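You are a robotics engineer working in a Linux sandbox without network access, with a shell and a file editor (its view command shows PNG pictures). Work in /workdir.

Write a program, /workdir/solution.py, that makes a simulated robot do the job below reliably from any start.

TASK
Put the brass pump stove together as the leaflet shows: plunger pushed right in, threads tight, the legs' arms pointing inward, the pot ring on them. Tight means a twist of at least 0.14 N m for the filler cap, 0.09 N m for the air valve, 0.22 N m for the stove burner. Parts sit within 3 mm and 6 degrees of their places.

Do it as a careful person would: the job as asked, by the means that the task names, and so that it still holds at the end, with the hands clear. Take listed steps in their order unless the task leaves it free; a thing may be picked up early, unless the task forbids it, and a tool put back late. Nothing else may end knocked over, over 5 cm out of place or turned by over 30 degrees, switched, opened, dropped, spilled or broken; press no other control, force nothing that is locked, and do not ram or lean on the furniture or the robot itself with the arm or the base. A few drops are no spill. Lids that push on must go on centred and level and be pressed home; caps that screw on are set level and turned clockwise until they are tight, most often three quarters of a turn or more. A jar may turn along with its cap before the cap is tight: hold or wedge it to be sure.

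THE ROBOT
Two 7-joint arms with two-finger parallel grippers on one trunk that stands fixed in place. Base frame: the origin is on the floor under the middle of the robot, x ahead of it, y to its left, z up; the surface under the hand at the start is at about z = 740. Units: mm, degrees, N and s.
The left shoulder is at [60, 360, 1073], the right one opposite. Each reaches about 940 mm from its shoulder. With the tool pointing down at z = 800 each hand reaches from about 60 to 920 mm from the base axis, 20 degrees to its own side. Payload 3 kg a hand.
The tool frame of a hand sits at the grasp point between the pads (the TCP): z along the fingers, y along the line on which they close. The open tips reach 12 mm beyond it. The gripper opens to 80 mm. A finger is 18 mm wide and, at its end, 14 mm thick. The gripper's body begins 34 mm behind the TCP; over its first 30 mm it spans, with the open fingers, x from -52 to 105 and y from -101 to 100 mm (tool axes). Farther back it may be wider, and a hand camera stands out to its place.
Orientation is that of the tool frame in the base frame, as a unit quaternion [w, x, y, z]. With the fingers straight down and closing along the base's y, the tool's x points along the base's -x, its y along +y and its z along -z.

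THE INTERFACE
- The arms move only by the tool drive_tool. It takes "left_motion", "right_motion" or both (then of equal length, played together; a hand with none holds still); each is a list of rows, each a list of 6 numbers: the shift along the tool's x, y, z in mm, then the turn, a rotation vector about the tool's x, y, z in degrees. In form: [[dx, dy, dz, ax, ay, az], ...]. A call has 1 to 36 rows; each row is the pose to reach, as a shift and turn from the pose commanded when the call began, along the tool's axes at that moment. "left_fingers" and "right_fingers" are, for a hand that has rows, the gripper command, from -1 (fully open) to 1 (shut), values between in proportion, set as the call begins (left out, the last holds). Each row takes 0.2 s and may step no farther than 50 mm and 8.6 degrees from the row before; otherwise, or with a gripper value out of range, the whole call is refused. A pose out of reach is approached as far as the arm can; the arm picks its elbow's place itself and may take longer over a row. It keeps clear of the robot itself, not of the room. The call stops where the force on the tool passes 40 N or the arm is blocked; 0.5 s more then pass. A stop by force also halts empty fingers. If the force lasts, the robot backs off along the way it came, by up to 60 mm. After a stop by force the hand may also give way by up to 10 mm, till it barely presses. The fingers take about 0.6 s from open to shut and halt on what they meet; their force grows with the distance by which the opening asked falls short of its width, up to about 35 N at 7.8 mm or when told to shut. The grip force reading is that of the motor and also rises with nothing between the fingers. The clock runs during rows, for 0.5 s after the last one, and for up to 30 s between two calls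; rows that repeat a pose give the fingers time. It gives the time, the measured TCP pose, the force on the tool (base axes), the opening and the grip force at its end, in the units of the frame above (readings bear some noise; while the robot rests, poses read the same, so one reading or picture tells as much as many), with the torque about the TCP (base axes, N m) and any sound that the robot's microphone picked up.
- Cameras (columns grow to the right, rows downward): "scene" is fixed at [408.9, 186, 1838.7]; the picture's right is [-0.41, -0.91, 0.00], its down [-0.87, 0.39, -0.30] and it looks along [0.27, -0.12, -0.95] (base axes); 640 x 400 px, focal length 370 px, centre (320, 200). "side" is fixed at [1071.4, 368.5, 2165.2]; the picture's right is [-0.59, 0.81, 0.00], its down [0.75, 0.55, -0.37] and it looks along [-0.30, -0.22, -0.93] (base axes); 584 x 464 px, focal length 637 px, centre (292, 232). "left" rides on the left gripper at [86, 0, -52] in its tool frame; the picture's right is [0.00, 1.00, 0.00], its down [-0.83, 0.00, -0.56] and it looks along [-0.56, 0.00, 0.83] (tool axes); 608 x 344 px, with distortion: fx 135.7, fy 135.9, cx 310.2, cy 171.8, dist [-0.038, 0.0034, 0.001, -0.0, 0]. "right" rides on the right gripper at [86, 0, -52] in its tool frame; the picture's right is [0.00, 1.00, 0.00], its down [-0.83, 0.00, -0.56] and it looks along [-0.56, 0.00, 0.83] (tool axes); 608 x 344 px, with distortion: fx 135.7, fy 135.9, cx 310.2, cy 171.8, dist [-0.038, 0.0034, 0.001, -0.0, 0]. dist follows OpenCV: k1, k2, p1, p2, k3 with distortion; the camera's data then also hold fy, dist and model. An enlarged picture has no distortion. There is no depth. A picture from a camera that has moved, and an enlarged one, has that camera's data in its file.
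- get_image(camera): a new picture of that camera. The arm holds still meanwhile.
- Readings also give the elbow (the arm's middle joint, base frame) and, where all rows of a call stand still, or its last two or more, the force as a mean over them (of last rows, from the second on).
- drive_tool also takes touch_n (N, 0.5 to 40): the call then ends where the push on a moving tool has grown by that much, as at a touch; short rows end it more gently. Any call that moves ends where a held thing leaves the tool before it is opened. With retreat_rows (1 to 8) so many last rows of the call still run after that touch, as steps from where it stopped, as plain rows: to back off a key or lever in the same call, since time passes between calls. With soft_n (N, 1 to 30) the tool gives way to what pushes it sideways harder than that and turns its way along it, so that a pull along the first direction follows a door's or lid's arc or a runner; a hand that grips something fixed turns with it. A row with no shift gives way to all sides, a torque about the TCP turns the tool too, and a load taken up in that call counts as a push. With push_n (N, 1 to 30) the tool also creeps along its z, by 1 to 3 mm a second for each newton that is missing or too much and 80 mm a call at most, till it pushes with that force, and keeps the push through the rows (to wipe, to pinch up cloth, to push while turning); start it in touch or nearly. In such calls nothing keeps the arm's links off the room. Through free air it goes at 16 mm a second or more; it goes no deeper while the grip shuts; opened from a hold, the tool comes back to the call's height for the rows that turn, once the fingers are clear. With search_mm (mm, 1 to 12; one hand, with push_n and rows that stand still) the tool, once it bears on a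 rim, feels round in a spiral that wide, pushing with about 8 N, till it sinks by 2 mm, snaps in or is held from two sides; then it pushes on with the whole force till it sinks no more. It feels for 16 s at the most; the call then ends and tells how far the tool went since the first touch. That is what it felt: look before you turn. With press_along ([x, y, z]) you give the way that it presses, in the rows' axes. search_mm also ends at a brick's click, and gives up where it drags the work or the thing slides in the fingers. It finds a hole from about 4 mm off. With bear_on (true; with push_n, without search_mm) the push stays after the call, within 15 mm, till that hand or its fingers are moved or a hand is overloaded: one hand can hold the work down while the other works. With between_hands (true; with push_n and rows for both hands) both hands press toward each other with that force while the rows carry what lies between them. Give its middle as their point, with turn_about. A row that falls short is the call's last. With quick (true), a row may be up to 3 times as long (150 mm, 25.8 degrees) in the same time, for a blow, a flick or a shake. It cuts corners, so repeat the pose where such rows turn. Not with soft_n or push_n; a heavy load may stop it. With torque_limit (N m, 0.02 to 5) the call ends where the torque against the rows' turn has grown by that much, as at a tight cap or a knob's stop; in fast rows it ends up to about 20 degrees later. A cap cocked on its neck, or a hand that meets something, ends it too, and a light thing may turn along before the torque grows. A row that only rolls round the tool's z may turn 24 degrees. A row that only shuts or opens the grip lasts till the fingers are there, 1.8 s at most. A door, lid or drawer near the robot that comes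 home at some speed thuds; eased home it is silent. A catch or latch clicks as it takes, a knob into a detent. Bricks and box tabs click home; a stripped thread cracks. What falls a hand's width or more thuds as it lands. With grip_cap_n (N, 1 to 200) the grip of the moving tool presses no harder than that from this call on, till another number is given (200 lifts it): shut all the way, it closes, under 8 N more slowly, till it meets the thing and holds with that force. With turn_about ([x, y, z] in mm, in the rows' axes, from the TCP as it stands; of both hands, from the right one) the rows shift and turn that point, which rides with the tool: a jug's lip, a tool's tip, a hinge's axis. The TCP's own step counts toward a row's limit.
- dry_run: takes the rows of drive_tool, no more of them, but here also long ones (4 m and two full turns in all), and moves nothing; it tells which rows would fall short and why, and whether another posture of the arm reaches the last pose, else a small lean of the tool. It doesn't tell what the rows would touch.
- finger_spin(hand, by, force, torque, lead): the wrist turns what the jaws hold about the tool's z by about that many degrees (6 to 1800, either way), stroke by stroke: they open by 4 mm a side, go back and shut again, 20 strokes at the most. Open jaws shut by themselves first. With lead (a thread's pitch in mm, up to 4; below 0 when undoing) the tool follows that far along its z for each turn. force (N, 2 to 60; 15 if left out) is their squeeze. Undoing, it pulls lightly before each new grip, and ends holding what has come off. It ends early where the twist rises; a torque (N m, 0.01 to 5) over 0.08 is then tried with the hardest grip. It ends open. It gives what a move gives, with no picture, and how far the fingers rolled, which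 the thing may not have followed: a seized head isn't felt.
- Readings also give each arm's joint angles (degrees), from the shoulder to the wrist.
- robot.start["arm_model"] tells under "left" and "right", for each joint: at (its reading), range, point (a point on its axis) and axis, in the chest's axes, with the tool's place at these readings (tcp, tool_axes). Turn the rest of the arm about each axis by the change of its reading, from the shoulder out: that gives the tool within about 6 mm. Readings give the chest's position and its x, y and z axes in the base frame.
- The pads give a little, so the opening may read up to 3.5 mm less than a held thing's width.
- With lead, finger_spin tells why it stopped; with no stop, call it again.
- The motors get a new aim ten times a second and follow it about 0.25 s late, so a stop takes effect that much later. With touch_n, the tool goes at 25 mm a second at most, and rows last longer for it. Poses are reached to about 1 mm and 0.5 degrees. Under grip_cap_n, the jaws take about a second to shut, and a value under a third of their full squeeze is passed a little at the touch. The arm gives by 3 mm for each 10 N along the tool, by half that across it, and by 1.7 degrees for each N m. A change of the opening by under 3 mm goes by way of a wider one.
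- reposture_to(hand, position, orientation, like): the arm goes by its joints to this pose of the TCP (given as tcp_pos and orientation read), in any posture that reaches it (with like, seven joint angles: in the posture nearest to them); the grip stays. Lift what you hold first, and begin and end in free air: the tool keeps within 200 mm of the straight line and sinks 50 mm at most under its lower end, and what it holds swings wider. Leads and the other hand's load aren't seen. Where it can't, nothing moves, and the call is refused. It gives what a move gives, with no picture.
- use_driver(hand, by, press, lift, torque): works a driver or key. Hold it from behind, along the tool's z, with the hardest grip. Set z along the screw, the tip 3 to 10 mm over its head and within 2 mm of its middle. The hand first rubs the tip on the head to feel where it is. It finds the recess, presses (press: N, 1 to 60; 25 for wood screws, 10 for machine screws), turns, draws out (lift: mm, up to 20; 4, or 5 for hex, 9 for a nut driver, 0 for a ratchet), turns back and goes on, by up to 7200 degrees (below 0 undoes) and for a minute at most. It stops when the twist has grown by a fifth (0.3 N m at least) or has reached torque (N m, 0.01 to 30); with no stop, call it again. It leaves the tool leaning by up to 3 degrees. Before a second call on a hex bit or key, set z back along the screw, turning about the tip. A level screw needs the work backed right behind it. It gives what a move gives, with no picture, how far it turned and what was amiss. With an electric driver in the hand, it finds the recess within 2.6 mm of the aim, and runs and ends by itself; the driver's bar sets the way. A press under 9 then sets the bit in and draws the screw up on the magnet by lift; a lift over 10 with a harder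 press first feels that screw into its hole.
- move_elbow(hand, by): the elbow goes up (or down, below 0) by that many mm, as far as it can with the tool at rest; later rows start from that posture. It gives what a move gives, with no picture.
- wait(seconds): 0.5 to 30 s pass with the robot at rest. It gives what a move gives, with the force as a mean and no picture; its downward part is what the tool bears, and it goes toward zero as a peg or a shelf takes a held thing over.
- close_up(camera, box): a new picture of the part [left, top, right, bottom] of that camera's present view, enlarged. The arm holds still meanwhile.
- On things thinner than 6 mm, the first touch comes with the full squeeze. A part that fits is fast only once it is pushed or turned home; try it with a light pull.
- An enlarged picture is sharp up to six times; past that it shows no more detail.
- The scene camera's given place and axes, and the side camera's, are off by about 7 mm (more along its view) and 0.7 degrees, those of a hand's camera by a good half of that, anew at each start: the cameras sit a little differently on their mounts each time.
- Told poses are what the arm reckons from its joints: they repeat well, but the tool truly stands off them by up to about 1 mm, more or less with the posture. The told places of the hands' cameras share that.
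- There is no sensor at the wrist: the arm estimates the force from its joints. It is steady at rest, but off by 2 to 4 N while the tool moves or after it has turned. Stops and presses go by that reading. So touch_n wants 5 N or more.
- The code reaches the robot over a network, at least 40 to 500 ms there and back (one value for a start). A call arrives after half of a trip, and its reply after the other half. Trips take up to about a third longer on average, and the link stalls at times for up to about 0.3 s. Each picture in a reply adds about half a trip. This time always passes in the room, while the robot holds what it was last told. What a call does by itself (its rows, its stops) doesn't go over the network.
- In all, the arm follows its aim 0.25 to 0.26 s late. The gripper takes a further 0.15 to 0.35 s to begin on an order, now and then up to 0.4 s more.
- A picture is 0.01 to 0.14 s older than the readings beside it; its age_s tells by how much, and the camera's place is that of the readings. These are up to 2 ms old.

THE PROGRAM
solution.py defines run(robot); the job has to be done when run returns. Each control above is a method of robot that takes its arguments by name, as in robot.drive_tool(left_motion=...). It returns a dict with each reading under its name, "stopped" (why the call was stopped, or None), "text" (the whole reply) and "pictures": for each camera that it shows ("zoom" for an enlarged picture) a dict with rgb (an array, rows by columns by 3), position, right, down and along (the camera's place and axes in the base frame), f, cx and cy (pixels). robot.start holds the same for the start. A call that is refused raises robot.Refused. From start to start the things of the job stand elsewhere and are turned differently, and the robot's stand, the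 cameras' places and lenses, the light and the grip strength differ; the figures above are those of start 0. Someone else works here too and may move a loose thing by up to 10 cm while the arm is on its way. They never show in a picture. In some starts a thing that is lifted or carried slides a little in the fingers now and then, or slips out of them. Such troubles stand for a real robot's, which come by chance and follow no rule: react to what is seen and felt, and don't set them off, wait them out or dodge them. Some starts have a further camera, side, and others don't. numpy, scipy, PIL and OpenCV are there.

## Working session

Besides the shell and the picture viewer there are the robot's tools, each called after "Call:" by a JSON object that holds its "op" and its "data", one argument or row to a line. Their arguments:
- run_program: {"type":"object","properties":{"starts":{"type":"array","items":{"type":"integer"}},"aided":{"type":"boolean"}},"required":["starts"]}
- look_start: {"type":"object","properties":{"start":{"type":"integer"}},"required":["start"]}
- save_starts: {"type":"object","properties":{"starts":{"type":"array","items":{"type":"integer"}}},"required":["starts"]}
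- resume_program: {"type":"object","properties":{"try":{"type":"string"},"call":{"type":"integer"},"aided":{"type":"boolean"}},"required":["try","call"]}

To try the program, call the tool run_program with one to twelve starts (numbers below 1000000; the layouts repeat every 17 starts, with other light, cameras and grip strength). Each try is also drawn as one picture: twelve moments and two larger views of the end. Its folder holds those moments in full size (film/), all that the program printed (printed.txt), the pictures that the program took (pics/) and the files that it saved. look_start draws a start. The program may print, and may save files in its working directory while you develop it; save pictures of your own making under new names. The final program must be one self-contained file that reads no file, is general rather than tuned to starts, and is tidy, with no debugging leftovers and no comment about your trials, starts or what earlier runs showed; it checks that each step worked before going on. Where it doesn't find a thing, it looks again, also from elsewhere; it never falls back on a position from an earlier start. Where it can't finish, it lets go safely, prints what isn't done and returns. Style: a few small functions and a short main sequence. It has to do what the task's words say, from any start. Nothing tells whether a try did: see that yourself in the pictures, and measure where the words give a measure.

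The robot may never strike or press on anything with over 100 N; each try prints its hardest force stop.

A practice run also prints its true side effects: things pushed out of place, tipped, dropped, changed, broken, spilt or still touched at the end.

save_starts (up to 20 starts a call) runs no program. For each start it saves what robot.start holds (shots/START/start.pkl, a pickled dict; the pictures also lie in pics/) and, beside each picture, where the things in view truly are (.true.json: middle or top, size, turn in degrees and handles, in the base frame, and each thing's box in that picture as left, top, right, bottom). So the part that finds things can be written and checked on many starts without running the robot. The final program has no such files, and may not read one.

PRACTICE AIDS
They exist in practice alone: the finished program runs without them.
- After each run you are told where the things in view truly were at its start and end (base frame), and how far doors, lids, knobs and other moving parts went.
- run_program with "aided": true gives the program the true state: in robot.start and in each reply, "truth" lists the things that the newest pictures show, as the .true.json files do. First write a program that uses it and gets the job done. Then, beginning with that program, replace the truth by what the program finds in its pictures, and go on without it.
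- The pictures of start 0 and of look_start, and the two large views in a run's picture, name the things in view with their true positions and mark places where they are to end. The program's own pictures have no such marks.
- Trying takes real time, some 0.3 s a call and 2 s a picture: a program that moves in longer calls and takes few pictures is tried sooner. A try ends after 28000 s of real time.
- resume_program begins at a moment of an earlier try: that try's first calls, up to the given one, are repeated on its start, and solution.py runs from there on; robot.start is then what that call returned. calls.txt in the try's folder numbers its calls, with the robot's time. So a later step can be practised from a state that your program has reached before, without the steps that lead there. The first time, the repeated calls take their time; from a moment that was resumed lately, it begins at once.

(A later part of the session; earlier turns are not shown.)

```bash
cd /workdir; cat src/d_vision.py src/e_arm.py src/f_calib.py
```

```text
# ---------------------------------------------------------------- pictures


def sample(image, pixels):
    """Bilinear values of an image at an array of (column, row) pairs with two leading axes."""
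    return cv2.remap(image, pixels.astype(np.float32), None, cv2.INTER_LINEAR)


def joined(tiles, size):
    """Overlapping pictures from one camera pose as a single picture of even brightness."""
    whole = dict(tiles[0], cx=size[0] / 2)
    total, weight = np.zeros((*size[::-1], 3), np.float32), np.full((*size[::-1], 1), 1e-6, np.float32)
    for tile in tiles:
        ratio = whole["f"] / tile["f"]
        warp = np.c_[ratio * np.eye(2), [whole[key] - 0.5 - ratio * (tile[key] - 0.5) for key in ("cx", "cy")]]
        inward = ndimage.distance_transform_cdt(ndimage.binary_erosion(np.ones(tile["rgb"].shape[:2]), iterations=2))
        layers = cv2.warpAffine(np.dstack([tile["rgb"], inward]).astype(np.float32), warp, size, flags=cv2.INTER_CUBIC)
        rgb, inward = layers[..., :3], layers[..., 3:].clip(0)
        shared = ((inward > 1) & (weight > 1))[..., 0]
        gain = (total / weight)[shared].mean(0) / rgb[shared].mean(0) if shared.any() else 1
        total, weight = total + gain * rgb * inward, weight + inward
    return dict(whole, rgb=(total / weight).clip(0, 255).round().astype(np.uint8))


class Shot:
    """A picture with its camera's pose, its edges and the (shape, pose) screens in front of it."""

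    def __init__(self, picture, pose, screens=()):
        self.rgb, self.pose, self.screens = picture["rgb"], pose, list(screens)
        self.focal, self.centre = picture["f"], np.array([picture["cx"], picture["cy"]]) - 0.5
        self.size = np.array(self.rgb.shape[1::-1])
        r, g, b = cv2.split(np.log(self.rgb.astype(np.float32) + 30))
        channels = cv2.merge([cv2.GaussianBlur(c, (0, 0), blur) for c, blur in
                              (((r + 2 * g + b) / 4, 0.9), (2 * (r - g), 1.3), ((r + g) / 2 - b, 1.3))])
        gx, gy = cv2.Scharr(channels, -1, 1, 0) / 32, cv2.Scharr(channels, -1, 0, 1) / 32
        slope = cv2.merge([(gx * gx - gy * gy).sum(2), 2 * (gx * gy).sum(2)])
        noise = max(np.median(np.linalg.norm(slope, axis=2)), 0.003 ** 2)
        self.slope = slope / np.float32(9 * noise)
        self.fields = {}

    @property
    def eye(self):
        return self.pose[:3, 3]

    def project(self, points):
        p = (points - self.eye) @ self.pose[:3, :3]
        return p[..., :2] / np.maximum(p[..., 2:], 1) * self.focal + self.centre

    def scale(self, point):
        """Pixels to a millimetre at the point."""
        return self.focal / max((point - self.eye) @ self.pose[:3, 2], 60)

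    def frames(self, pixels, margin=4):
        return ((pixels > margin) & (pixels < self.size - margin)).all(-1)

    @cached_property
    def crests(self):
        """Thin edges, as vectors at twice their normal's angle."""
        power, twice = cv2.cartToPolar(*cv2.split(self.slope))
        normal = cv2.merge([np.cos(twice / 2), np.sin(twice / 2)])
        here = grid(*map(np.arange, power.shape))[..., ::-1].astype(np.float32)
        crest = (power >= sample(power, here + normal)) & (power >= sample(power, here - normal))
        return self.slope * (crest / (power + 1))[..., None]

    def crests_near(self, pixels, blur):
        """The thin edges at the pixels, when spread over about `blur` pixels."""
        blur = 1.4 ** max(round(np.log(blur) / np.log(1.4)), 1)
        if blur not in self.fields:
            small = cv2.resize(self.crests, None, fx=1 / blur, fy=1 / blur, interpolation=cv2.INTER_AREA)
            field = cv2.GaussianBlur(small, (0, 0), 0.9) * np.float32(2.5 * blur)
            self.fields[blur] = field / np.maximum(np.linalg.norm(field, axis=2, keepdims=True), 1)
        return sample(self.fields[blur], (pixels + 0.5) / blur - 0.5)

    def tints(self, points):
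        """How green, how yellow and how light the picture is at an array of points with two leading axes."""
        r, g, b = cv2.split(np.log(sample(self.rgb, self.project(points)) + np.float32(8)))
        return g - r, (r + g) / 2 - b, g - np.log(np.percentile(self.rgb[::9, ::9, 1], 65) + 8)

    def trace(self, shape, pose, screens=()):
        """The shape's outline in this picture: points, pixels, normals, doubled normals and weights."""
        points, vectors, weights = shape.outline(pose, self.eye, [*self.screens, *screens])
        pixels = self.project(points)
        normals = unit(self.project(points + 0.1 * vectors) - pixels) @ [[0, 1], [-1, 0]]
        doubled = np.c_[normals[:, 0] ** 2 - normals[:, 1] ** 2, 2 * normals.prod(1)]
        inside = self.frames(pixels)
        return [a[inside] for a in (points, pixels, normals, doubled, weights)]

    def nearest_edges(self, pixels, normals, doubled, slack):
        """How far along each normal the best edge lies, and how well it matches (0 to 1)."""
        offsets = np.arange(-int(2.5 * slack) - 2, int(2.5 * slack) + 3)
        slope = sample(self.slope, pixels[:, None] + offsets[:, None] * normals[:, None])
        power, aligned = np.linalg.norm(slope, axis=2) + 1e-9, np.einsum("nkj,nj->nk", slope, doubled).clip(0)
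        quality = (aligned / power) ** 4 * power / (power + 1)
        height = np.sqrt(aligned)
        rise, fall = height[:, 1:-1] - height[:, :-2], height[:, 1:-1] - height[:, 2:]
        crest = (rise > 0) & (fall >= 0)
        offsets = offsets[1:-1] + crest * 0.5 * (rise - fall) / np.maximum(rise + fall, 1e-9)
        match = crest * quality[:, 1:-1] * np.exp(-0.5 * (offsets / slack) ** 2)
        best = np.arange(len(pixels)), match.argmax(1)
        return offsets[best], match[best]


@dataclass
class Fit:
    pose: np.ndarray
    share: float
    length: float


FREE, FLAT, SLIDE = 10 * np.eye(6), np.diag([10, 10, 0, 0, 0, 10]), 10 * np.eye(6)[:3]


def refine(shape, pose, shots, freedom=FREE, slacks=(2, 1.4, 1, 0.7, 0.5, 0.4, 0.4), screens=()):
    """Draws the outline onto the pictures' edges. The fit tells which share of its length lies on edges.

    Each row of `freedom` is a shift and turn by which the pose may well be off.
    """
    used = np.zeros(len(freedom))
    for slack in slacks:
        middle = apply(pose, shape.middle)
        matrix, pull, matched, length = 30 * np.eye(len(used)), -30 * used, 0.0, 1e-6
        for shot in shots:
            points, pixels, normals, doubled, weights = shot.trace(shape, pose, screens)
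            if len(points) < 5:
                continue
            width = max(slack * shot.scale(middle), 0.9)
            offsets, match = shot.nearest_edges(pixels, normals, doubled, width)
            by_shift = 10 * np.einsum("nkj,nj->nk", shot.project(points[:, None] + AXES / 10) - pixels[:, None], normals)
            jacobian = np.c_[by_shift, np.radians(np.cross(points - middle, by_shift))] @ freedom.T / width
            matrix += jacobian.T @ (jacobian * (weights * match)[:, None])
            pull += jacobian.T @ (weights * match * offsets / width)
            matched, length = matched + weights @ match, length + weights.sum()
        change = np.linalg.solve(matrix, pull)
        pose, used = about(middle, as_pose(change @ freedom)) @ pose, used + change
    return Fit(pose, matched / length, length)


def sweep(shape, pose, shots, reach, step, screens=(), axes=AXES[:2]):
    """The best fit among the shifts of a pose along the axes, by up to `reach` each way."""
    span = np.arange(-int(reach / step), int(reach / step) + 1) * step
    shifts = grid(*[span] * len(axes)).reshape(-1, len(axes)) @ axes
    middle, score, length = apply(pose, shape.middle), np.zeros(len(shifts)), 1e-6
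    for shot in shots:
        points, _, _, doubled, weights = shot.trace(shape, pose, screens)
        if len(points) < 5:
            continue
        few = np.searchsorted(weights.cumsum(), (np.arange(90) + 0.5) / 90 * weights.sum())
        p = (((points[few] - shot.eye) @ shot.pose[:3, :3]).astype(np.float32)
             + (shifts @ shot.pose[:3, :3]).astype(np.float32)[:, None])
        pixels = p[..., :2] * (shot.focal / np.maximum(p[..., 2:], 1)) + shot.centre.astype(np.float32)
        values = shot.crests_near(pixels, 0.7 * step * shot.scale(middle))
        score += values.reshape(len(shifts), -1) @ doubled[few].ravel().astype(np.float32) * weights.sum() / 90
        length += weights.sum()
    return Fit(shift(*shifts[score.argmax()]) @ pose, score.max() / length, length)


# ---------------------------------------------------------------- arms

DOWN, PADS = turn(y=180), shift(z=3.6)
MOUNT = shift(86.4, 0, -52.5) @ turn(y=-34.2) @ turn(z=90)
FINGER = [box(-8.3, 8.3, 0.1, 9.6, -5.8, 9.7), box(-8.3, 8.3, 9.6, 14.5, -5.8, 9.7),
          rod(1, -8.3, 8.3, [(0.6, -11), (11.9, -11), (-1.3, 9.9), (-9, 9.9)],
              shift(0, 17.2, -15.7) @ turn(z=90) @ turn(x=90))]
ONE_FINGER, PALM = Shape(*FINGER), Shape(box(-30, 30, -102, 102, -100, -32), spacing=4)


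class Trouble(Exception):
    """A step has not gone as it should."""


def finger_places(opening):
    return shift(y=opening / 2), turn(z=180) @ shift(y=opening / 2)


def upright(x, y, z, yaw=0.0):
    """The pose of a tool that points straight down."""
    return shift(x, y, z) @ turn(z=yaw) @ DOWN


def lean_and_yaw(pose):
    lean = unit(np.cross(-UP, pose[:3, 2])) * angle(-UP, pose[:3, 2])
    return np.r_[lean[:2], heading(-(turn(*-lean) @ pose)[:3, 0])]


@dataclass
class Posture:
    forearm: np.ndarray
    roll: float
    swing: float
    strain: float


class Arm:
    """One arm with its gripper, its camera and its latest readings."""

    def __init__(self, robot, side):
        start = robot.start
        self.robot, self.side, self.sign = robot, side, 1 if side == "left" else -1
        self.shoulder = np.add(start["chest position"], start["arm_model"][side]["point"][0])
        self.lens = {key: start["pictures"][side][key] for key in ("f", "cx", "cy", "dist")}
        self.frame = np.array(start["pictures"][side]["rgb"].shape[1::-1])
        self.home = upright(400, 320 * self.sign, 1080)
        self.mount, self.other, self.load, self.hold, self.held_width = MOUNT, None, None, EYE, 0
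        self.note(start)

    def note(self, reply):
        w, *xyz = reply[f"{self.side}_orientation"]
        self.note_pose(as_pose([*reply[f"{self.side}_tcp_pos"], *Rotation.from_quat([*xyz, w]).as_rotvec(degrees=True)]))
        self.width, self.twist = reply[f"{self.side}_grip_width"], -self.pose[:3, 2] @ reply[f"{self.side}_torque"]

    def note_pose(self, pose):
        self.pose = pose
        if self.load:
            self.load.move_to(pose @ self.hold)

    def posture(self, pose):
        """How the arm stands at a pose with its elbow up. The strain is endless where it cannot."""
        z, forward = pose[:3, 2], pose[:3, 3] - 207 * pose[:3, 2] - self.shoulder
        hub = forward
        for _ in range(4):
            hinge = unit(cross(forward, z))
            wrist = hub - 88 * cross(z, hinge)
            span, level = np.linalg.norm(wrist), unit(cross(UP, wrist))
            droop = 12.1 + np.degrees(np.arccos(min((span ** 2 + 392.8 ** 2 - 326.6 ** 2) / (785.6 * span), 1)))
            forward = apply(turn(*droop * level), wrist / span)
        roll = wrap(np.degrees(np.arctan2(-pose[:3, 0] @ hinge, pose[:3, 1] @ hinge)) + 45 * self.sign)
        bend, side = angle(forward, z), angle(hinge, level)
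        used = np.array([(span - 670) / 46, (abs(roll) - 105) / 45, (45 + side / 3 - bend) / 40, (side - 60) / 60])
        forearm = shift(*self.shoulder + wrist)
        forearm[:3, :3] = np.c_[forward, hinge, cross(forward, hinge)]
        return Posture(forearm, roll - 45 * self.sign, heading(wrist),
                       (used.clip(0) ** 2).sum() if used.max() <= 1 else np.inf)

    def line(self, start, goal, step):
        """Poses on the straight way to the goal, turning the way round that the wrist allows."""
        first, last = (np.r_[pose[:3, 3], lean_and_yaw(pose)] for pose in (start, goal))
        a, b = self.posture(start), self.posture(goal)
        expected = first[5] + b.roll + b.swing - a.roll - a.swing
        last[5] = expected + wrap(last[5] - expected)
        change = last - first
        turning = np.hypot(*change[3:5]) + abs(change[5])
        count = int(max(np.linalg.norm(change[:3]) / step, turning / min(step, 7))) + 1
        return [shift(*v[:3]) @ turn(*v[3:5]) @ upright(0, 0, 0, v[5]) for v in np.linspace(first, last, count + 1)[1:]]

    def drive(self, rows, **options):
        """Plays rows and tells whether they were stopped."""
        reply = self.robot.drive_tool(**{f"{self.side}_motion": np.array(rows, float).tolist()}, **options)
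        self.note(reply)
        if self.load and self.width < max(self.held_width - 5, self.held_width / 2):
            lost, self.load = self.load, None
            raise Trouble(f"the {lost.name} has slipped out of the fingers")
        return bool(reply["stopped"])

    def follow(self, poses, **options):
        """Goes through the poses, in as few calls as may be, and tells whether it was stopped."""
        while poses:
            rows = (as_row(inv(self.pose) @ pose) for pose in poses[:36])
            rows = list(takewhile(lambda row: np.linalg.norm(row[3:]) < 150, rows))
            if self.drive(rows, **options):
                return True
            poses = poses[len(rows):]
        return False

    def glide(self, goal, step=8, **options):
        return self.follow(self.line(self.pose, goal, step), **options)

    def set_fingers(self, opening, force=200):
        self.drive([np.zeros(6)], grip_cap_n=force, **{f"{self.side}_fingers": 1 - min(opening, 80) / 40})

    def open_wide(self):
        if self.width < 70:
            self.set_fingers(80)

    def roll(self, degrees, lead=0.0, **options):
        """Turns the tool about its z, following a thread's lead, and tells how far it got."""
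        before, count = self.posture(self.pose).roll, int(abs(degrees) / np.clip(abs(degrees) / 7, 5, 20)) + 1
        self.drive(np.outer(np.arange(1, count + 1) / count, [0, 0, lead / 360, 0, 0, 1]) * degrees, **options)
        return before - self.posture(self.pose).roll

    def screens(self, parked=False):
        """The shapes of the hand with their poses, as it stands or when it is parked."""
        own = [(PALM, EYE), *((ONE_FINGER, at) for at in finger_places(self.width))]
        return [(shape, (self.home if parked else self.pose) @ at) for shape, at in own]

    def enlarge(self, middle, width):
        """An enlarged picture about a pixel. Its camera's place also gives the steadiest reading of the pose."""
        half = self.frame / 2 * np.clip(width / self.frame[0], 1 / 6, 1)
        middle = np.clip(middle, half, self.frame - half)
        corners = np.r_[middle - half, middle + half].round().astype(int).tolist()
        picture = self.robot.close_up(camera=self.side, box=corners)["pictures"]["zoom"]
        axes = Rotation.from_matrix(np.c_[picture["right"], picture["down"], picture["along"]])
        self.note_pose(as_pose([*picture["position"], *axes.as_rotvec(degrees=True)]) @ inv(MOUNT))
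        return picture

    def shoot(self, points, margin=10):
        """A shot that frames the points, with so many mm to spare."""
        rays = apply(inv(self.pose @ self.mount), points)[:, None] + margin * np.c_[SQUARE, np.zeros(4)]
        flat = (rays[..., :2] / np.maximum(rays[..., 2:], 20)).reshape(-1, 2)
        squared, (k1, k2, *_) = (flat ** 2).sum(1, keepdims=True), self.lens["dist"]
        pixels = flat * (1 + k1 * squared + k2 * squared ** 2) * self.lens["f"] + [self.lens["cx"], self.lens["cy"]]
        width = (np.ptp(pixels, axis=0) * self.frame[0] / self.frame).max()
        picture = self.enlarge((pixels.min(0) + pixels.max(0)) / 2, width)
        return Shot(picture, self.pose @ self.mount, self.screens())

    def panorama(self):
        """Four enlarged pictures joined into one wide shot."""
        tiles = [self.enlarge(middle, 156) for middle in product((235, 385), (96, 180))]
        return Shot(joined(tiles, (1140, 650)), self.pose @ self.mount, self.screens())


# ---------------------------------------------------------------- the cameras' mounts

OPEN_FINGERS = Shape(*(Solid(s.profile, s.section, at @ s.at) for s in FINGER for at in finger_places(80)))


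def mount_by_fingers(mount, picture):
    """The mount, shifted till the open fingers lie where the picture shows them."""
    shots = [Shot(picture, mount)]
    rough = sweep(OPEN_FINGERS, EYE, shots, 12, 1.2, axes=np.eye(3))
    return inv(refine(OPEN_FINGERS, rough.pose, shots, SLIDE, (1, 0.6, 0.4, 0.3, 0.2, 0.2)).pose) @ mount


def common_spots(shots):
    """For pairs of shots: their numbers and the rays, in each camera's frame, to spots that both show."""
    sift, found = cv2.SIFT_create(1200, contrastThreshold=0.015), []
    for shot in shots:
        spots, looks = sift.detectAndCompute(cv2.cvtColor(shot.rgb, cv2.COLOR_RGB2GRAY), None)
        pixels = np.reshape([spot.pt for spot in spots], (-1, 2)) - 0.25
        found.append((unit(np.c_[pixels - shot.centre, np.full(len(pixels), shot.focal)]), looks))
    for i, j in combinations(range(len(shots)), 2):
        if np.linalg.norm(shots[i].eye - shots[j].eye) > 50 and min(len(found[i][0]), len(found[j][0])) > 1:
            pairs = [(best.queryIdx, best.trainIdx) for best, second in
                     cv2.BFMatcher().knnMatch(found[i][1], found[j][1], k=2) if best.distance < 0.7 * second.distance]
            first, second = np.array(pairs, int).reshape(-1, 2).T
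            yield i, j, found[i][0][first], found[j][0][second]


def calibrate(views, finger_pictures):
    """Turns each camera on its mount till the rays to common spots meet, and corrects the (arm, shot) views."""
    arms, spots = list(finger_pictures), list(common_spots([shot for _, shot in views]))
    tools = [shot.pose @ inv(arm.mount) for arm, shot in views]
    mounts = [mount_by_fingers(arm.mount, finger_pictures[arm]) for arm in arms]

    def set_mounts(turns):
        for arm, mount, degrees in zip(arms, mounts, turns.reshape(-1, 3)):
            arm.mount = turn(*degrees) @ mount
        for (arm, shot), tool in zip(views, tools):
            shot.pose = tool @ arm.mount

    def misses(turns):
        set_mounts(turns)
        errors = [turns / 4]
        for i, j, first, second in spots:
            a, b = views[i][1].pose, views[j][1].pose
            planes = unit(np.cross(a[:3, 3] - b[:3, 3], first @ a[:3, :3].T))
            errors.append(np.degrees((planes * (second @ b[:3, :3].T)).sum(1)))
        return np.concatenate(errors)

    turns = np.zeros(3 * len(arms))
    for spread in (1, 0.3, 0.1):
        turns = least_squares(misses, turns, loss="cauchy", f_scale=spread).x
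    set_mounts(turns)
```

```bash
cd /workdir; cat src/g_find.py src/h_plan.py src/i_look.py
```

```text
# ---------------------------------------------------------------- finding things

TABLE, CELL = 740.0, 4
CELLS = grid(np.arange(480, 1240, CELL), np.arange(-900, 1000, CELL), [TABLE])[:, :, 0]


def known(*without):
    return [thing for thing in (*BOARDS, TANK, *PARTS) if thing.pose is not None and thing not in without]


def as_screens(things):
    return [(thing.shape, thing.pose) for thing in things]


def screens_near(point, *without):
    return as_screens(thing for thing in known(*BOARDS, *without)
                      if distance(thing.middle, point) < 2 * thing.shape.radius + 30)


def floor_under(points):
    """The height of the table or the board under each point."""
    heights = np.full(len(points), TABLE)
    for board in known(TANK, *PARTS):
        heights[BOARD.contains(apply(inv(board.pose), points) * [1, 1, 0] + UP)] = TABLE + 12
    return heights


class Room:
    """The arms, the table's top, told by its colour, the walls at its ends and the clutter at its back."""

    def __init__(self, arms, shots):
        self.arms, self.bare = arms, np.zeros(CELLS.shape[:2], bool)
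        for shot in shots:
            green, framed = cv2.blur(shot.tints(CELLS)[0], (3, 3)), shot.frames(shot.project(CELLS))
            self.bare |= ndimage.binary_opening(framed & (green > np.percentile(green[framed], 90) - 0.12), iterations=2)
        self.top = ndimage.binary_fill_holes(ndimage.binary_closing(self.bare, np.ones((3, 3)), iterations=12))
        self.walls = np.percentile(CELLS[self.top][:, 1], [0.5, 99.5])
        feet = thin(CELLS[self.top & ~np.roll(self.top, -1, 0) & (CELLS[..., 0] > 930)], 10)
        self.clutter = (feet[:, None] + np.outer(range(0, 280, 10), [0.33, 0, 1])).reshape(-1, 3)
        self.inward = ndimage.distance_transform_edt(self.top) * CELL

    def from_edge(self, points):
        """How far the points lie inside the table's free top."""
        return ndimage.map_coordinates(self.inward, ((points - CELLS[0, 0]) / CELL).T[:2], order=1)


def peaks(score, size):
    """The cells where a score is above zero and higher than all round, the highest first."""
    high = (score == ndimage.maximum_filter(score, size)) & (score > 0)
    return CELLS[high][np.argsort(-score[high])]


def mark(mask, pixels, radius):
    for pixel in pixels[np.abs(pixels).max(1) < 2000].astype(int).tolist():
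        cv2.circle(mask, pixel, round(radius), 1, -1)


def busy_spots(shots, room):
    """Places where the shots agree on edges of all directions that no known thing explains."""
    points, total, count = CELLS + 16 * UP, 0, 0
    for shot in shots:
        hidden, explained = np.zeros((2, *shot.size[::-1]), np.uint8)
        for shape, pose in shot.screens + as_screens(known(*BOARDS)):
            skin = apply(pose, shape.skin)
            mark(hidden, shot.project(skin), 3.5 * shot.scale(skin.mean(0)))
        for board in known(TANK, *PARTS):
            mark(explained, shot.trace(board.shape, board.pose)[1], 3.5)
        strength = np.linalg.norm(shot.crests, axis=2) * ((hidden | explained) == 0)
        busy = (cv2.GaussianBlur(strength ** 4, (0, 0), shot.focal / 36) - np.linalg.norm(
            cv2.GaussianBlur(shot.crests * strength[..., None] ** 3, (0, 0), shot.focal / 36), axis=2))
        pixels = shot.project(points)
        seen = shot.frames(pixels, 12) * (1 - sample(hidden, pixels))
        total, count = total + seen * np.sqrt(sample(busy, pixels).clip(0)), count + seen
    score = total / (count + 0.7) * room.top * (points[..., 0] < 1020)
    return [spot for spot in peaks(score - 0.08, 9) if room.from_edge([spot + [40, 0, 0]]) > 0]


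def nearest_shots(shots, point, count):
    framing = [shot for shot in shots if shot.frames(shot.project(point), 20)]
    return sorted(framing, key=lambda shot: distance(shot.eye, point))[:count]


def outline_spots(thing, shots):
    """The two places on the whole table where the outline of a large, round thing fits best."""
    fits = []
    for x, y in product((640, 750, 860), range(-480, 481, 120)):
        tile = shift(x, y, TABLE + 12 * (thing is POT_RING))
        rough = sweep(thing.shape, tile, nearest_shots(shots, tile[:3, 3], 4), 65, 5).pose
        fits.append(refine(thing.shape, rough, nearest_shots(shots, rough[:3, 3], 4), FREE, (7, 4, 2)))
    return [fit.pose[:3, 3] for fit in sorted(fits, key=lambda fit: -fit.share * min(fit.length, 600))[:2]]


def resting_poses(thing, spot, tilt):
    """The ways in which a thing may lie at a spot with that tilt."""
    span, radius = 360 if tilt % 180 else thing.period, thing.shape.radius
    lying = turn(x=tilt) @ shift(*-thing.shape.middle)
    lowest = apply(lying, thing.shape.skin)[:, 2].min()
    yaws = np.linspace(0, span, int(np.radians(span) * radius / (8 + radius / 25)) + 1, endpoint=False)
    floors = set(floor_under(spot + 25 * np.c_[SQUARE, np.zeros(4)])) | ({TABLE + 22} if thing is POT_RING else set())
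    return [shift(*spot[:2], floor - lowest) @ turn(z=yaw) @ lying for yaw, floor in product(yaws, floors)]


def plausible(thing, pose, shots):
    """Whether a thing at that pose is above the table, not where another is, and of the right colour."""
    middle, points = apply(pose, thing.shape.middle), apply(pose, thing.shape.shell)
    taken = any(distance(middle[:2], other.middle[:2]) < 0.6 * min(thing.shape.radius, other.shape.radius)
                for other in known(thing, TANK, POT_RING, *TANK.riders, *LEGS, *BOARDS))
    if points[:, 2].min() < TABLE - 5 or taken and thing in PARTS:
        return False
    _, yellow, light = np.median([shot.tints(points[None]) for shot in shots], axis=(0, 2, 3))
    return {"brass": yellow > 0.55, "steel": yellow < 0.9, "black": light < -0.55}.get(thing.colour, True)


def best_fits(thing, poses, shots, reach, step, count=3):
    """Fits of the thing that start from the most promising shifts of the poses."""
    def around(pose, most):
        return nearest_shots(shots, apply(pose, thing.shape.middle), most)

    fits, rough = [], [sweep(thing.shape, pose, around(pose, 3), reach, step) for pose in poses]
    for start in sorted(rough, key=lambda fit: -fit.share)[:count]:
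        near, screens = around(start.pose, 5), screens_near(apply(start.pose, thing.shape.middle), thing)
        fit = refine(thing.shape, start.pose, near, FREE, np.geomspace(1.5 * step, 0.45, 8), screens)
        if fit.length > 2 * thing.shape.radius and plausible(thing, fit.pose, near):
            fits.append(fit)
    return fits


def candidates(room, thing, shots):
    """Where wide shots seem to show the thing, the likeliest first."""
    if thing in (TANK, POT_RING, *BOARDS):
        spots, reach, step = outline_spots(thing, shots), 20, 4
    else:
        spots, reach, step = busy_spots(shots, room)[:12], thing.shape.radius + 6, max(2.2, thing.shape.radius / 20)
    fits = []
    for tilt in thing.tilts:
        if all(fit.share < 0.48 for fit in fits):
            fits += best_fits(thing, [p for spot in spots for p in resting_poses(thing, spot, tilt)], shots, reach, step)
    return sorted(fits, key=lambda fit: -fit.share)


def settled(thing, pose):
    """The pose set level on what lies under it, if it is nearly so."""
    axis = pose[:3, 2] * np.sign(pose[2, 2])
    level = about(apply(pose, thing.shape.middle), turn(*unit(cross(axis, UP)) * angle(axis, UP))) @ pose
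    points = apply(level, thing.shape.skin)
    drop = min(points[:, 2].min() - np.unique(floor_under(points)) if thing not in BOARDS else [level[2, 3] - TABLE], key=abs)
    nearly = np.radians(angle(axis, UP)) < 0.02 + 1.6 / thing.shape.radius and abs(drop) < 3
    return shift(z=-drop) @ level if nearly else pose


def find_boards(room, shots):
    """The boards are the two broadest things on the table, and are told apart by which way round they fit better."""
    def fit_at(board, spot):
        fits = best_fits(board, resting_poses(board, spot, 0), shots, 32, 4)
        return max(fits, key=lambda fit: fit.share, default=Fit(None, 0, 0))

    spots = peaks(ndimage.gaussian_filter(ndimage.distance_transform_edt(room.top & ~room.bare), 5), 50)[:2]
    ways = [list(map(fit_at, BOARDS, order)) for order in (spots, spots[::-1])]
    for board, fit in zip(BOARDS, max(ways, key=lambda fits: sum(fit.share for fit in fits))):
        board.pose = settled(board, fit.pose) if fit.share > 0.25 else None


# ---------------------------------------------------------------- planning

BODY = np.array([[(-26, 0, -70), (26, 107, -31)], [(-36, 0, -144), (36, 107, -66)], [(-55, 0, -100), (109, 25, -31)]])
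FOREARM = np.array([(0, 25, 0), (-80, 15, 0), (-160, 15, 0), (-240, 0, 0), (-320, 0, 0)])
STAND_OFF = 45


def hand_boxes(width, opening, margin):
    """Lower and upper corners, in the tool's x, |y| and z, of the boxes in which the hand and its fingers move."""
    inner, outer = width / 2, opening / 2
    fingers = [[(-9, inner, -6), (9, outer + 14.5, 12 - margin)], [(-10, inner + 8, -15), (10, outer + 22, -6)],
               [(-10, inner + 13, -34), (10, outer + 30, -15)]]
    return np.r_[fingers, BODY] + [[-margin], [margin]]


def any_within(boxes, points):
    x, y, z = points.T
    near = (z < boxes[:, 1, 2].max()) & (np.abs(y) < boxes[:, 1, 1].max()) & (np.abs(x - 27) < 110)
    folded = np.c_[x[near], np.abs(y[near]), z[near]][:, None]
    return ((folded >= boxes[:, 0]) & (folded <= boxes[:, 1])).all(2).any()


class Obstacles:
    """All that an arm has to keep clear of, but for the things named."""

    def __init__(self, room, arm, *without):
        shapes = as_screens(known(*without)) + arm.other.screens(parked=not arm.other.load)
        points = np.concatenate([room.clutter, *(apply(pose, shape.skin) for shape, pose in shapes)])
        self.points = points[np.argsort(points[:, 2])]
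        self.tree, self.walls, self.arm = cKDTree(points), room.walls, arm

    def admit(self, pose, boxes):
        posture = self.arm.posture(pose)
        corners = apply(pose, [(x, sign * high[1], z) for low, high in boxes
                               for x, sign, z in product((low[0], high[0]), (1, -1), (low[2], high[2]))])
        balls = np.r_[apply(pose, [(0, 0, -165), (0, 0, -215)]), apply(posture.forearm, FOREARM)]
        radii, lowest = np.array([58, 58, 80, 72, 72, 72, 72]), corners[:, 2].min()
        across = np.r_[corners[:, 1], balls[:, 1] - radii, balls[:, 1] + radii]
        high_enough = self.points[np.searchsorted(self.points[:, 2], max(lowest, TABLE + 3)):]
        return (np.isfinite(posture.strain) and min(lowest, (balls[:, 2] - radii).min()) > TABLE
                and self.walls[0] < across.min() and across.max() < self.walls[1]
                and not any_within(boxes, apply(inv(pose), high_enough))
                and (self.tree.query(balls, distance_upper_bound=81)[0] > radii).all())

    def clear_of(self, points, margin):
        return self.tree.query(points, distance_upper_bound=margin)[0].min() >= margin


@dataclass
class Goal:
    """A pose for a thing, to be come at from `way` mm back along its own axis."""
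    pose: np.ndarray
    way: float = 6
    cost: float = 0

    def hover(self):
        return shift(z=25) @ self.pose @ shift(z=self.way) if self.way else self.pose


@dataclass
class Grasp:
    """The tool's pose in the frame of the thing that it takes."""
    arm: Arm
    at: np.ndarray
    width: float
    cost: float
    opening: float = 80


def ways_in(pose):
    """Poses through which the hand passes to and from a pose."""
    off = pose @ shift(z=-STAND_OFF)
    return [pose, off, pose @ shift(z=-20), *(shift(z=rise) @ p for rise in (35, 80, 130) for p in (pose, off))]


def awkwardness(arm, pose):
    posture = arm.posture(pose)
    crossing = max(-arm.sign * pose[1, 3] - 60, 0)
    return 4 * posture.strain + (angle(pose[:3, 2], -UP) / 30) ** 2 + (posture.roll / 150) ** 2 + (crossing / 70) ** 4


def grasps(thing, arms):
    """All grasps that the arms reach, the easiest first."""
    found = []
    for grip in thing.grips:
        for side, pitch in product(grip.sides, grip.pitches):
            at = grip.at @ turn(z=side) @ DOWN @ turn(y=pitch) @ inv(PADS)
            if (thing.pose @ at)[2, 2] < 0.2 and not any_within(hand_boxes(grip.width + 3, grip.width + 16, 0),
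                                                                apply(inv(at), thing.shape.skin)):
                found += [Grasp(arm, at, grip.width, grip.cost + abs(pitch) / 12 + (pitch / 30) ** 2
                                + awkwardness(arm, thing.pose @ at)) for arm in arms]
    return sorted((grasp for grasp in found if grasp.cost < 60), key=lambda grasp: grasp.cost)


def eased(grasp, thing, obstacles):
    """The grasp, made shallower or less open as far as its surroundings demand; None if that does not help."""
    for (spare, margin, cost), back in product(((16, 4, 0), (8, 1.5, 3)), (0, 1.5, 3, 4.5)):
        at, boxes = grasp.at @ shift(z=-back), hand_boxes(grasp.width, grasp.width + spare, margin)
        if all(obstacles.admit(pose, boxes) for pose in ways_in(thing.pose @ at)):
            return Grasp(grasp.arm, at, grasp.width, grasp.cost + cost + back / 3, grasp.width + spare)
    return None


def best_goal(grasp, thing, goals, obstacles, margin):
    """The cost and the easiest of the goals to which a grasp can bring the thing."""
    def cost(goal):
        pose = goal.pose @ grasp.at
        droop = cross(apply(goal.pose, thing.shape.middle) - pose[:3, 3], UP) @ pose[:3, 1]
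        return goal.cost + awkwardness(grasp.arm, pose) + abs(droop) / 10

    boxes = hand_boxes(grasp.width, grasp.width + 12, margin)
    for total, goal in sorted(((cost(goal), goal) for goal in goals), key=lambda pair: pair[0]):
        poses = [goal.pose @ shift(z=way) @ grasp.at for way in np.linspace(0, goal.way, 4)]
        if total < 40 and all(obstacles.admit(pose, boxes)
                              for pose in (*poses, goal.hover() @ grasp.at, *ways_in(poses[0])[1:5])):
            return total, goal
    return np.inf, None


def plan(room, thing, goals, arms, *without):
    """The easiest grasp that both takes the thing and brings it to one of the goals, or None."""
    obstacles = {arm: Obstacles(room, arm, thing, *without) for arm in arms}
    best, least, bound = None, np.inf, np.inf
    for raw in takewhile(lambda grasp: grasp.cost < bound, grasps(thing, arms)):
        grasp = eased(raw, thing, obstacles[raw.arm])
        total = grasp.cost + best_goal(grasp, thing, goals, obstacles[raw.arm], 3)[0] if grasp else np.inf
        if total < least:
            best, least, bound = grasp, total, min(total, grasp.cost + 2.5)
    return best


def route(room, arm, goal, step):
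    """Poses that lead up, over all that is in the way, and down to the goal."""
    obstacles = Obstacles(room, arm, arm.load)

    def free(pose, margin):
        return (obstacles.admit(pose, hand_boxes(arm.width, arm.width, margin))
                and obstacles.admit(shift(z=-margin) @ pose, hand_boxes(arm.width, arm.width, margin))
                and (not arm.load or obstacles.clear_of(apply(pose @ arm.hold, arm.load.shape.shell), margin)))

    for margin, rise in product((18, 6, 1), range(0, 331, 30)):
        height = min(arm.pose[2, 3], goal[2, 3]) + rise
        corners = [arm.pose, *(shift(z=max(height - pose[2, 3], 0)) @ pose for pose in (arm.pose, goal)), goal]
        if all(free(pose, margin * (k == 1)) for k in (1, 0, 2) for pose in arm.line(*corners[k:k + 2], 20)[:-1]):
            return [pose for a, b in zip(corners, corners[1:]) for pose in (*arm.line(a, b, step), b)]
    raise Trouble(f"there is no free way for the {arm.side} arm")


def travel(room, arm, goal):
    """Moves an arm through free air, with the other one out of its way."""
    if goal is not arm.home and not arm.other.load and distance(arm.other.pose[:3, 3], arm.other.home[:3, 3]) > 20:
        travel(room, arm.other, arm.other.home)
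    if arm.follow(route(room, arm, goal, 14 if arm.load is TANK else 28 if arm.load else 42)):
        raise Trouble(f"the {arm.side} arm was stopped on its way")
    if np.abs(as_row(inv(goal) @ arm.pose)).max() > 10:
        raise Trouble(f"the {arm.side} arm fell short of its goal")


# ---------------------------------------------------------------- looking

STATIONS = [(550, 110, -12, 0), (710, 130, -10, 12), (720, 350, 8, 12), (550, 360, 10, 0)]
OTHER_STATIONS = [(630, 20, 0, 5), (770, 20, -10, 20), (780, 240, 0, 15), (620, 250, 0, 0), (640, 390, 0, 5)]
ON_BURNER_BOARD = {PLUNGER: shift(-94, 39.5, 33) @ turn(x=90),
                   **{leg: at @ shift(0.5, 0, 12) @ turn(y=-2) for leg, at in zip(LEGS, HOLDERS)}}


def station(arm, x, y, yaw, lean):
    """The tool's pose that puts its camera high over a place on its own side."""
    return upright(x, arm.sign * y, TABLE + 340, arm.sign * yaw) @ turn(y=-lean) @ shift(*-MOUNT[:3, 3])


def survey(robot):
    """Looks over the table with both hands and calibrates their cameras. Gives the room and the wide shots."""
    arms, wide, far, fingers = [Arm(robot, "left"), Arm(robot, "right")], [], [], {}
    for arm, other in (arms, arms[::-1]):
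        arm.other = other
        other.glide(other.home, 45)
        for place in STATIONS:
            arm.glide(station(arm, *place), 45)
            wide.append((arm, arm.panorama()))
            far.append((arm, Shot(arm.enlarge((310, 202), 220), arm.pose @ arm.mount)))
        fingers[arm] = arm.enlarge((310, 236), 180)
    calibrate(wide + far, fingers)
    shots = [shot for _, shot in wide]
    return Room(arms, shots), shots


def viewpoints(room, arm, thing):
    """Two poses from which the hand's camera sees the thing well and from different sides."""
    obstacles, boxes, found = Obstacles(room, arm), hand_boxes(0, 80, 20), []
    for offset in product((-220, -150, -80, -10), (-150, -80, 0, 80, 150), (150, 210, 280)):
        eye = thing.middle + offset + UP * thing.shape.radius / 2
        pose = upright(*eye) @ shift(*-MOUNT[:3, 3])
        if offset[0] > -offset[2] and all(obstacles.admit(shift(z=z) @ pose, boxes) for z in (0, -20)):
            hidden = sum(shape.hides(apply(inv(at), thing.points), apply(inv(at), eye)).mean()
                         for shape, at in screens_near(thing.middle, thing))
            found.append((np.linalg.norm(offset) / 60 + 3 * arm.posture(pose).strain + 8 * hidden, unit(offset), pose))
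    if len(found) < 2:
        raise Trouble(f"there is no view of the {thing.name}")
    pair = min(combinations(found, 2), key=lambda p: p[0][0] + p[1][0] + max(50 - angle(p[0][1], p[1][1]), 0) / 6)
    return sorted((pose for *_, pose in pair), key=lambda pose: distance(pose[:3, 3], arm.pose[:3, 3]))


def inspect(room, thing):
    """Looks closely from two sides at where the thing should be, and notes how it lies if it is there."""
    arm, shots = min(room.arms, key=lambda arm: distance(arm.shoulder, thing.middle)), []
    reach, step = 16 + thing.shape.radius / 8, 1.2 + thing.shape.radius / 50
    arm.open_wide()
    for pose in viewpoints(room, arm, thing):
        travel(room, arm, pose)
        shots.append(arm.shoot(thing.points, reach + 8))
    fits = best_fits(thing, [shift(z=z) @ thing.pose for z in (0, -4, 4, -8, 8)], shots, reach, step, 1)
    for tilt in thing.tilts:
        fits += best_fits(thing, resting_poses(thing, thing.middle, tilt), shots, reach, step, 2)
    best = max(fits, key=lambda fit: fit.share, default=Fit(None, 0, 0))
    if best.share > 0.36:
        thing.move_to(settled(thing, best.pose))
    return best.share > 0.36


def locate(room, thing, shots):
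    """Inspects the likeliest places in wide shots till the thing is found."""
    before, thing.pose, tried = thing.pose, None, []
    for fit in candidates(room, thing, shots):
        middle = apply(fit.pose, thing.shape.middle)
        if fit.share > 0.3 and len(tried) < 3 and all(distance(middle, other) > 12 for other in tried):
            thing.pose = before
            thing.move_to(fit.pose)
            if inspect(room, thing):
                return True
            before, thing.pose, tried = thing.pose, None, [*tried, middle]
    thing.pose = before
    return False


def search(room, thing):
    """Looks for a thing from one station after another, beginning near where it last was."""
    last = np.array([700, 0, TABLE]) if thing.pose is None else thing.middle
    for places in (STATIONS, OTHER_STATIONS):
        views, shots = [(arm, station(arm, *place)) for arm in room.arms for place in places], []
        for arm, pose in sorted(views, key=lambda view: distance(view[1][:3, 3], last)):
            arm.open_wide()
            travel(room, arm, pose)
            shots.append(arm.panorama())
            if len(shots) in (3, len(views)) and locate(room, thing, shots):
                return
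    raise Trouble(f"the {thing.name} is nowhere to be seen")


def find_all(room, shots):
    """Finds the boards, what their holders carry, and then all that is loose."""
    find_boards(room, shots)
    for thing, at in ON_BURNER_BOARD.items() if BURNER_BOARD in known() else ():
        pose, leans = BURNER_BOARD.pose @ at, 3 * (thing in LEGS)
        fit = refine(thing.shape, pose, nearest_shots(shots, pose[:3, 3], 4), np.diag([3, 3, 0, leans, leans, 3]),
                     (4, 3, 2, 1, 0.7, 0.5))
        thing.pose = fit.pose if fit.share > 0.25 else None
    for thing in 2 * [TANK, POT_RING, RING, DISH, BURNER, SPREADER, CAP, VALVE] + [PLUNGER, *LEGS]:
        if thing.pose is None:
            locate(room, thing, shots)


def track(thing, shot, pivot, axis, slides, freedom):
    """Corrects the pose of a thing that may have turned about the axis and slid a little along two directions."""
    screens, stride = screens_near(thing.middle, thing), np.degrees(3.5 / thing.shape.radius)
    turns = [about(pivot, turn(*k * stride * axis)) for k in range(-5, 6) if k == 0 or axis.any()]
    rough = max((sweep(thing.shape, motion @ thing.pose, [shot], 10, 1.25, screens, slides) for motion in turns),
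                key=lambda fit: fit.share)
    stay, jump = (refine(thing.shape, pose, [shot], freedom, screens=screens) for pose in (thing.pose, rough.pose))
    fit = jump if jump.share > stay.share + 0.03 else stay
    if fit.share < 0.3:
        raise Trouble(f"the {thing.name} is not where it was thought to be")
    thing.move_to(fit.pose)


def sight(arm, thing):
    """Corrects the pose of a thing at rest, or in the other hand, by one picture."""
    shot = arm.shoot(thing.points)
    if thing is arm.other.load:
        track(thing, shot, thing.middle, arm.other.pose[:3, 1], shot.pose[:3, :2].T, 2 * np.eye(6))
        arm.other.hold = inv(arm.other.pose) @ thing.pose
    else:
        track(thing, shot, thing.middle, UP * bool(thing.period), AXES[:2], FLAT)


def sight_load(arm):
    """Corrects how the load sits in the hand: it may have sunk in the fingers or swung between them."""
    shot, across = arm.shoot(arm.load.points), arm.pose[:3, 1]
    freedom = block_diag([0.6 * cross(across, UP), 2 * across, 3 * UP], [*1.5 * AXES, 4 * across])
    track(arm.load, shot, (arm.pose @ PADS)[:3, 3], across, np.array([across, UP]), freedom)
    arm.hold = inv(arm.pose) @ arm.load.pose
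```

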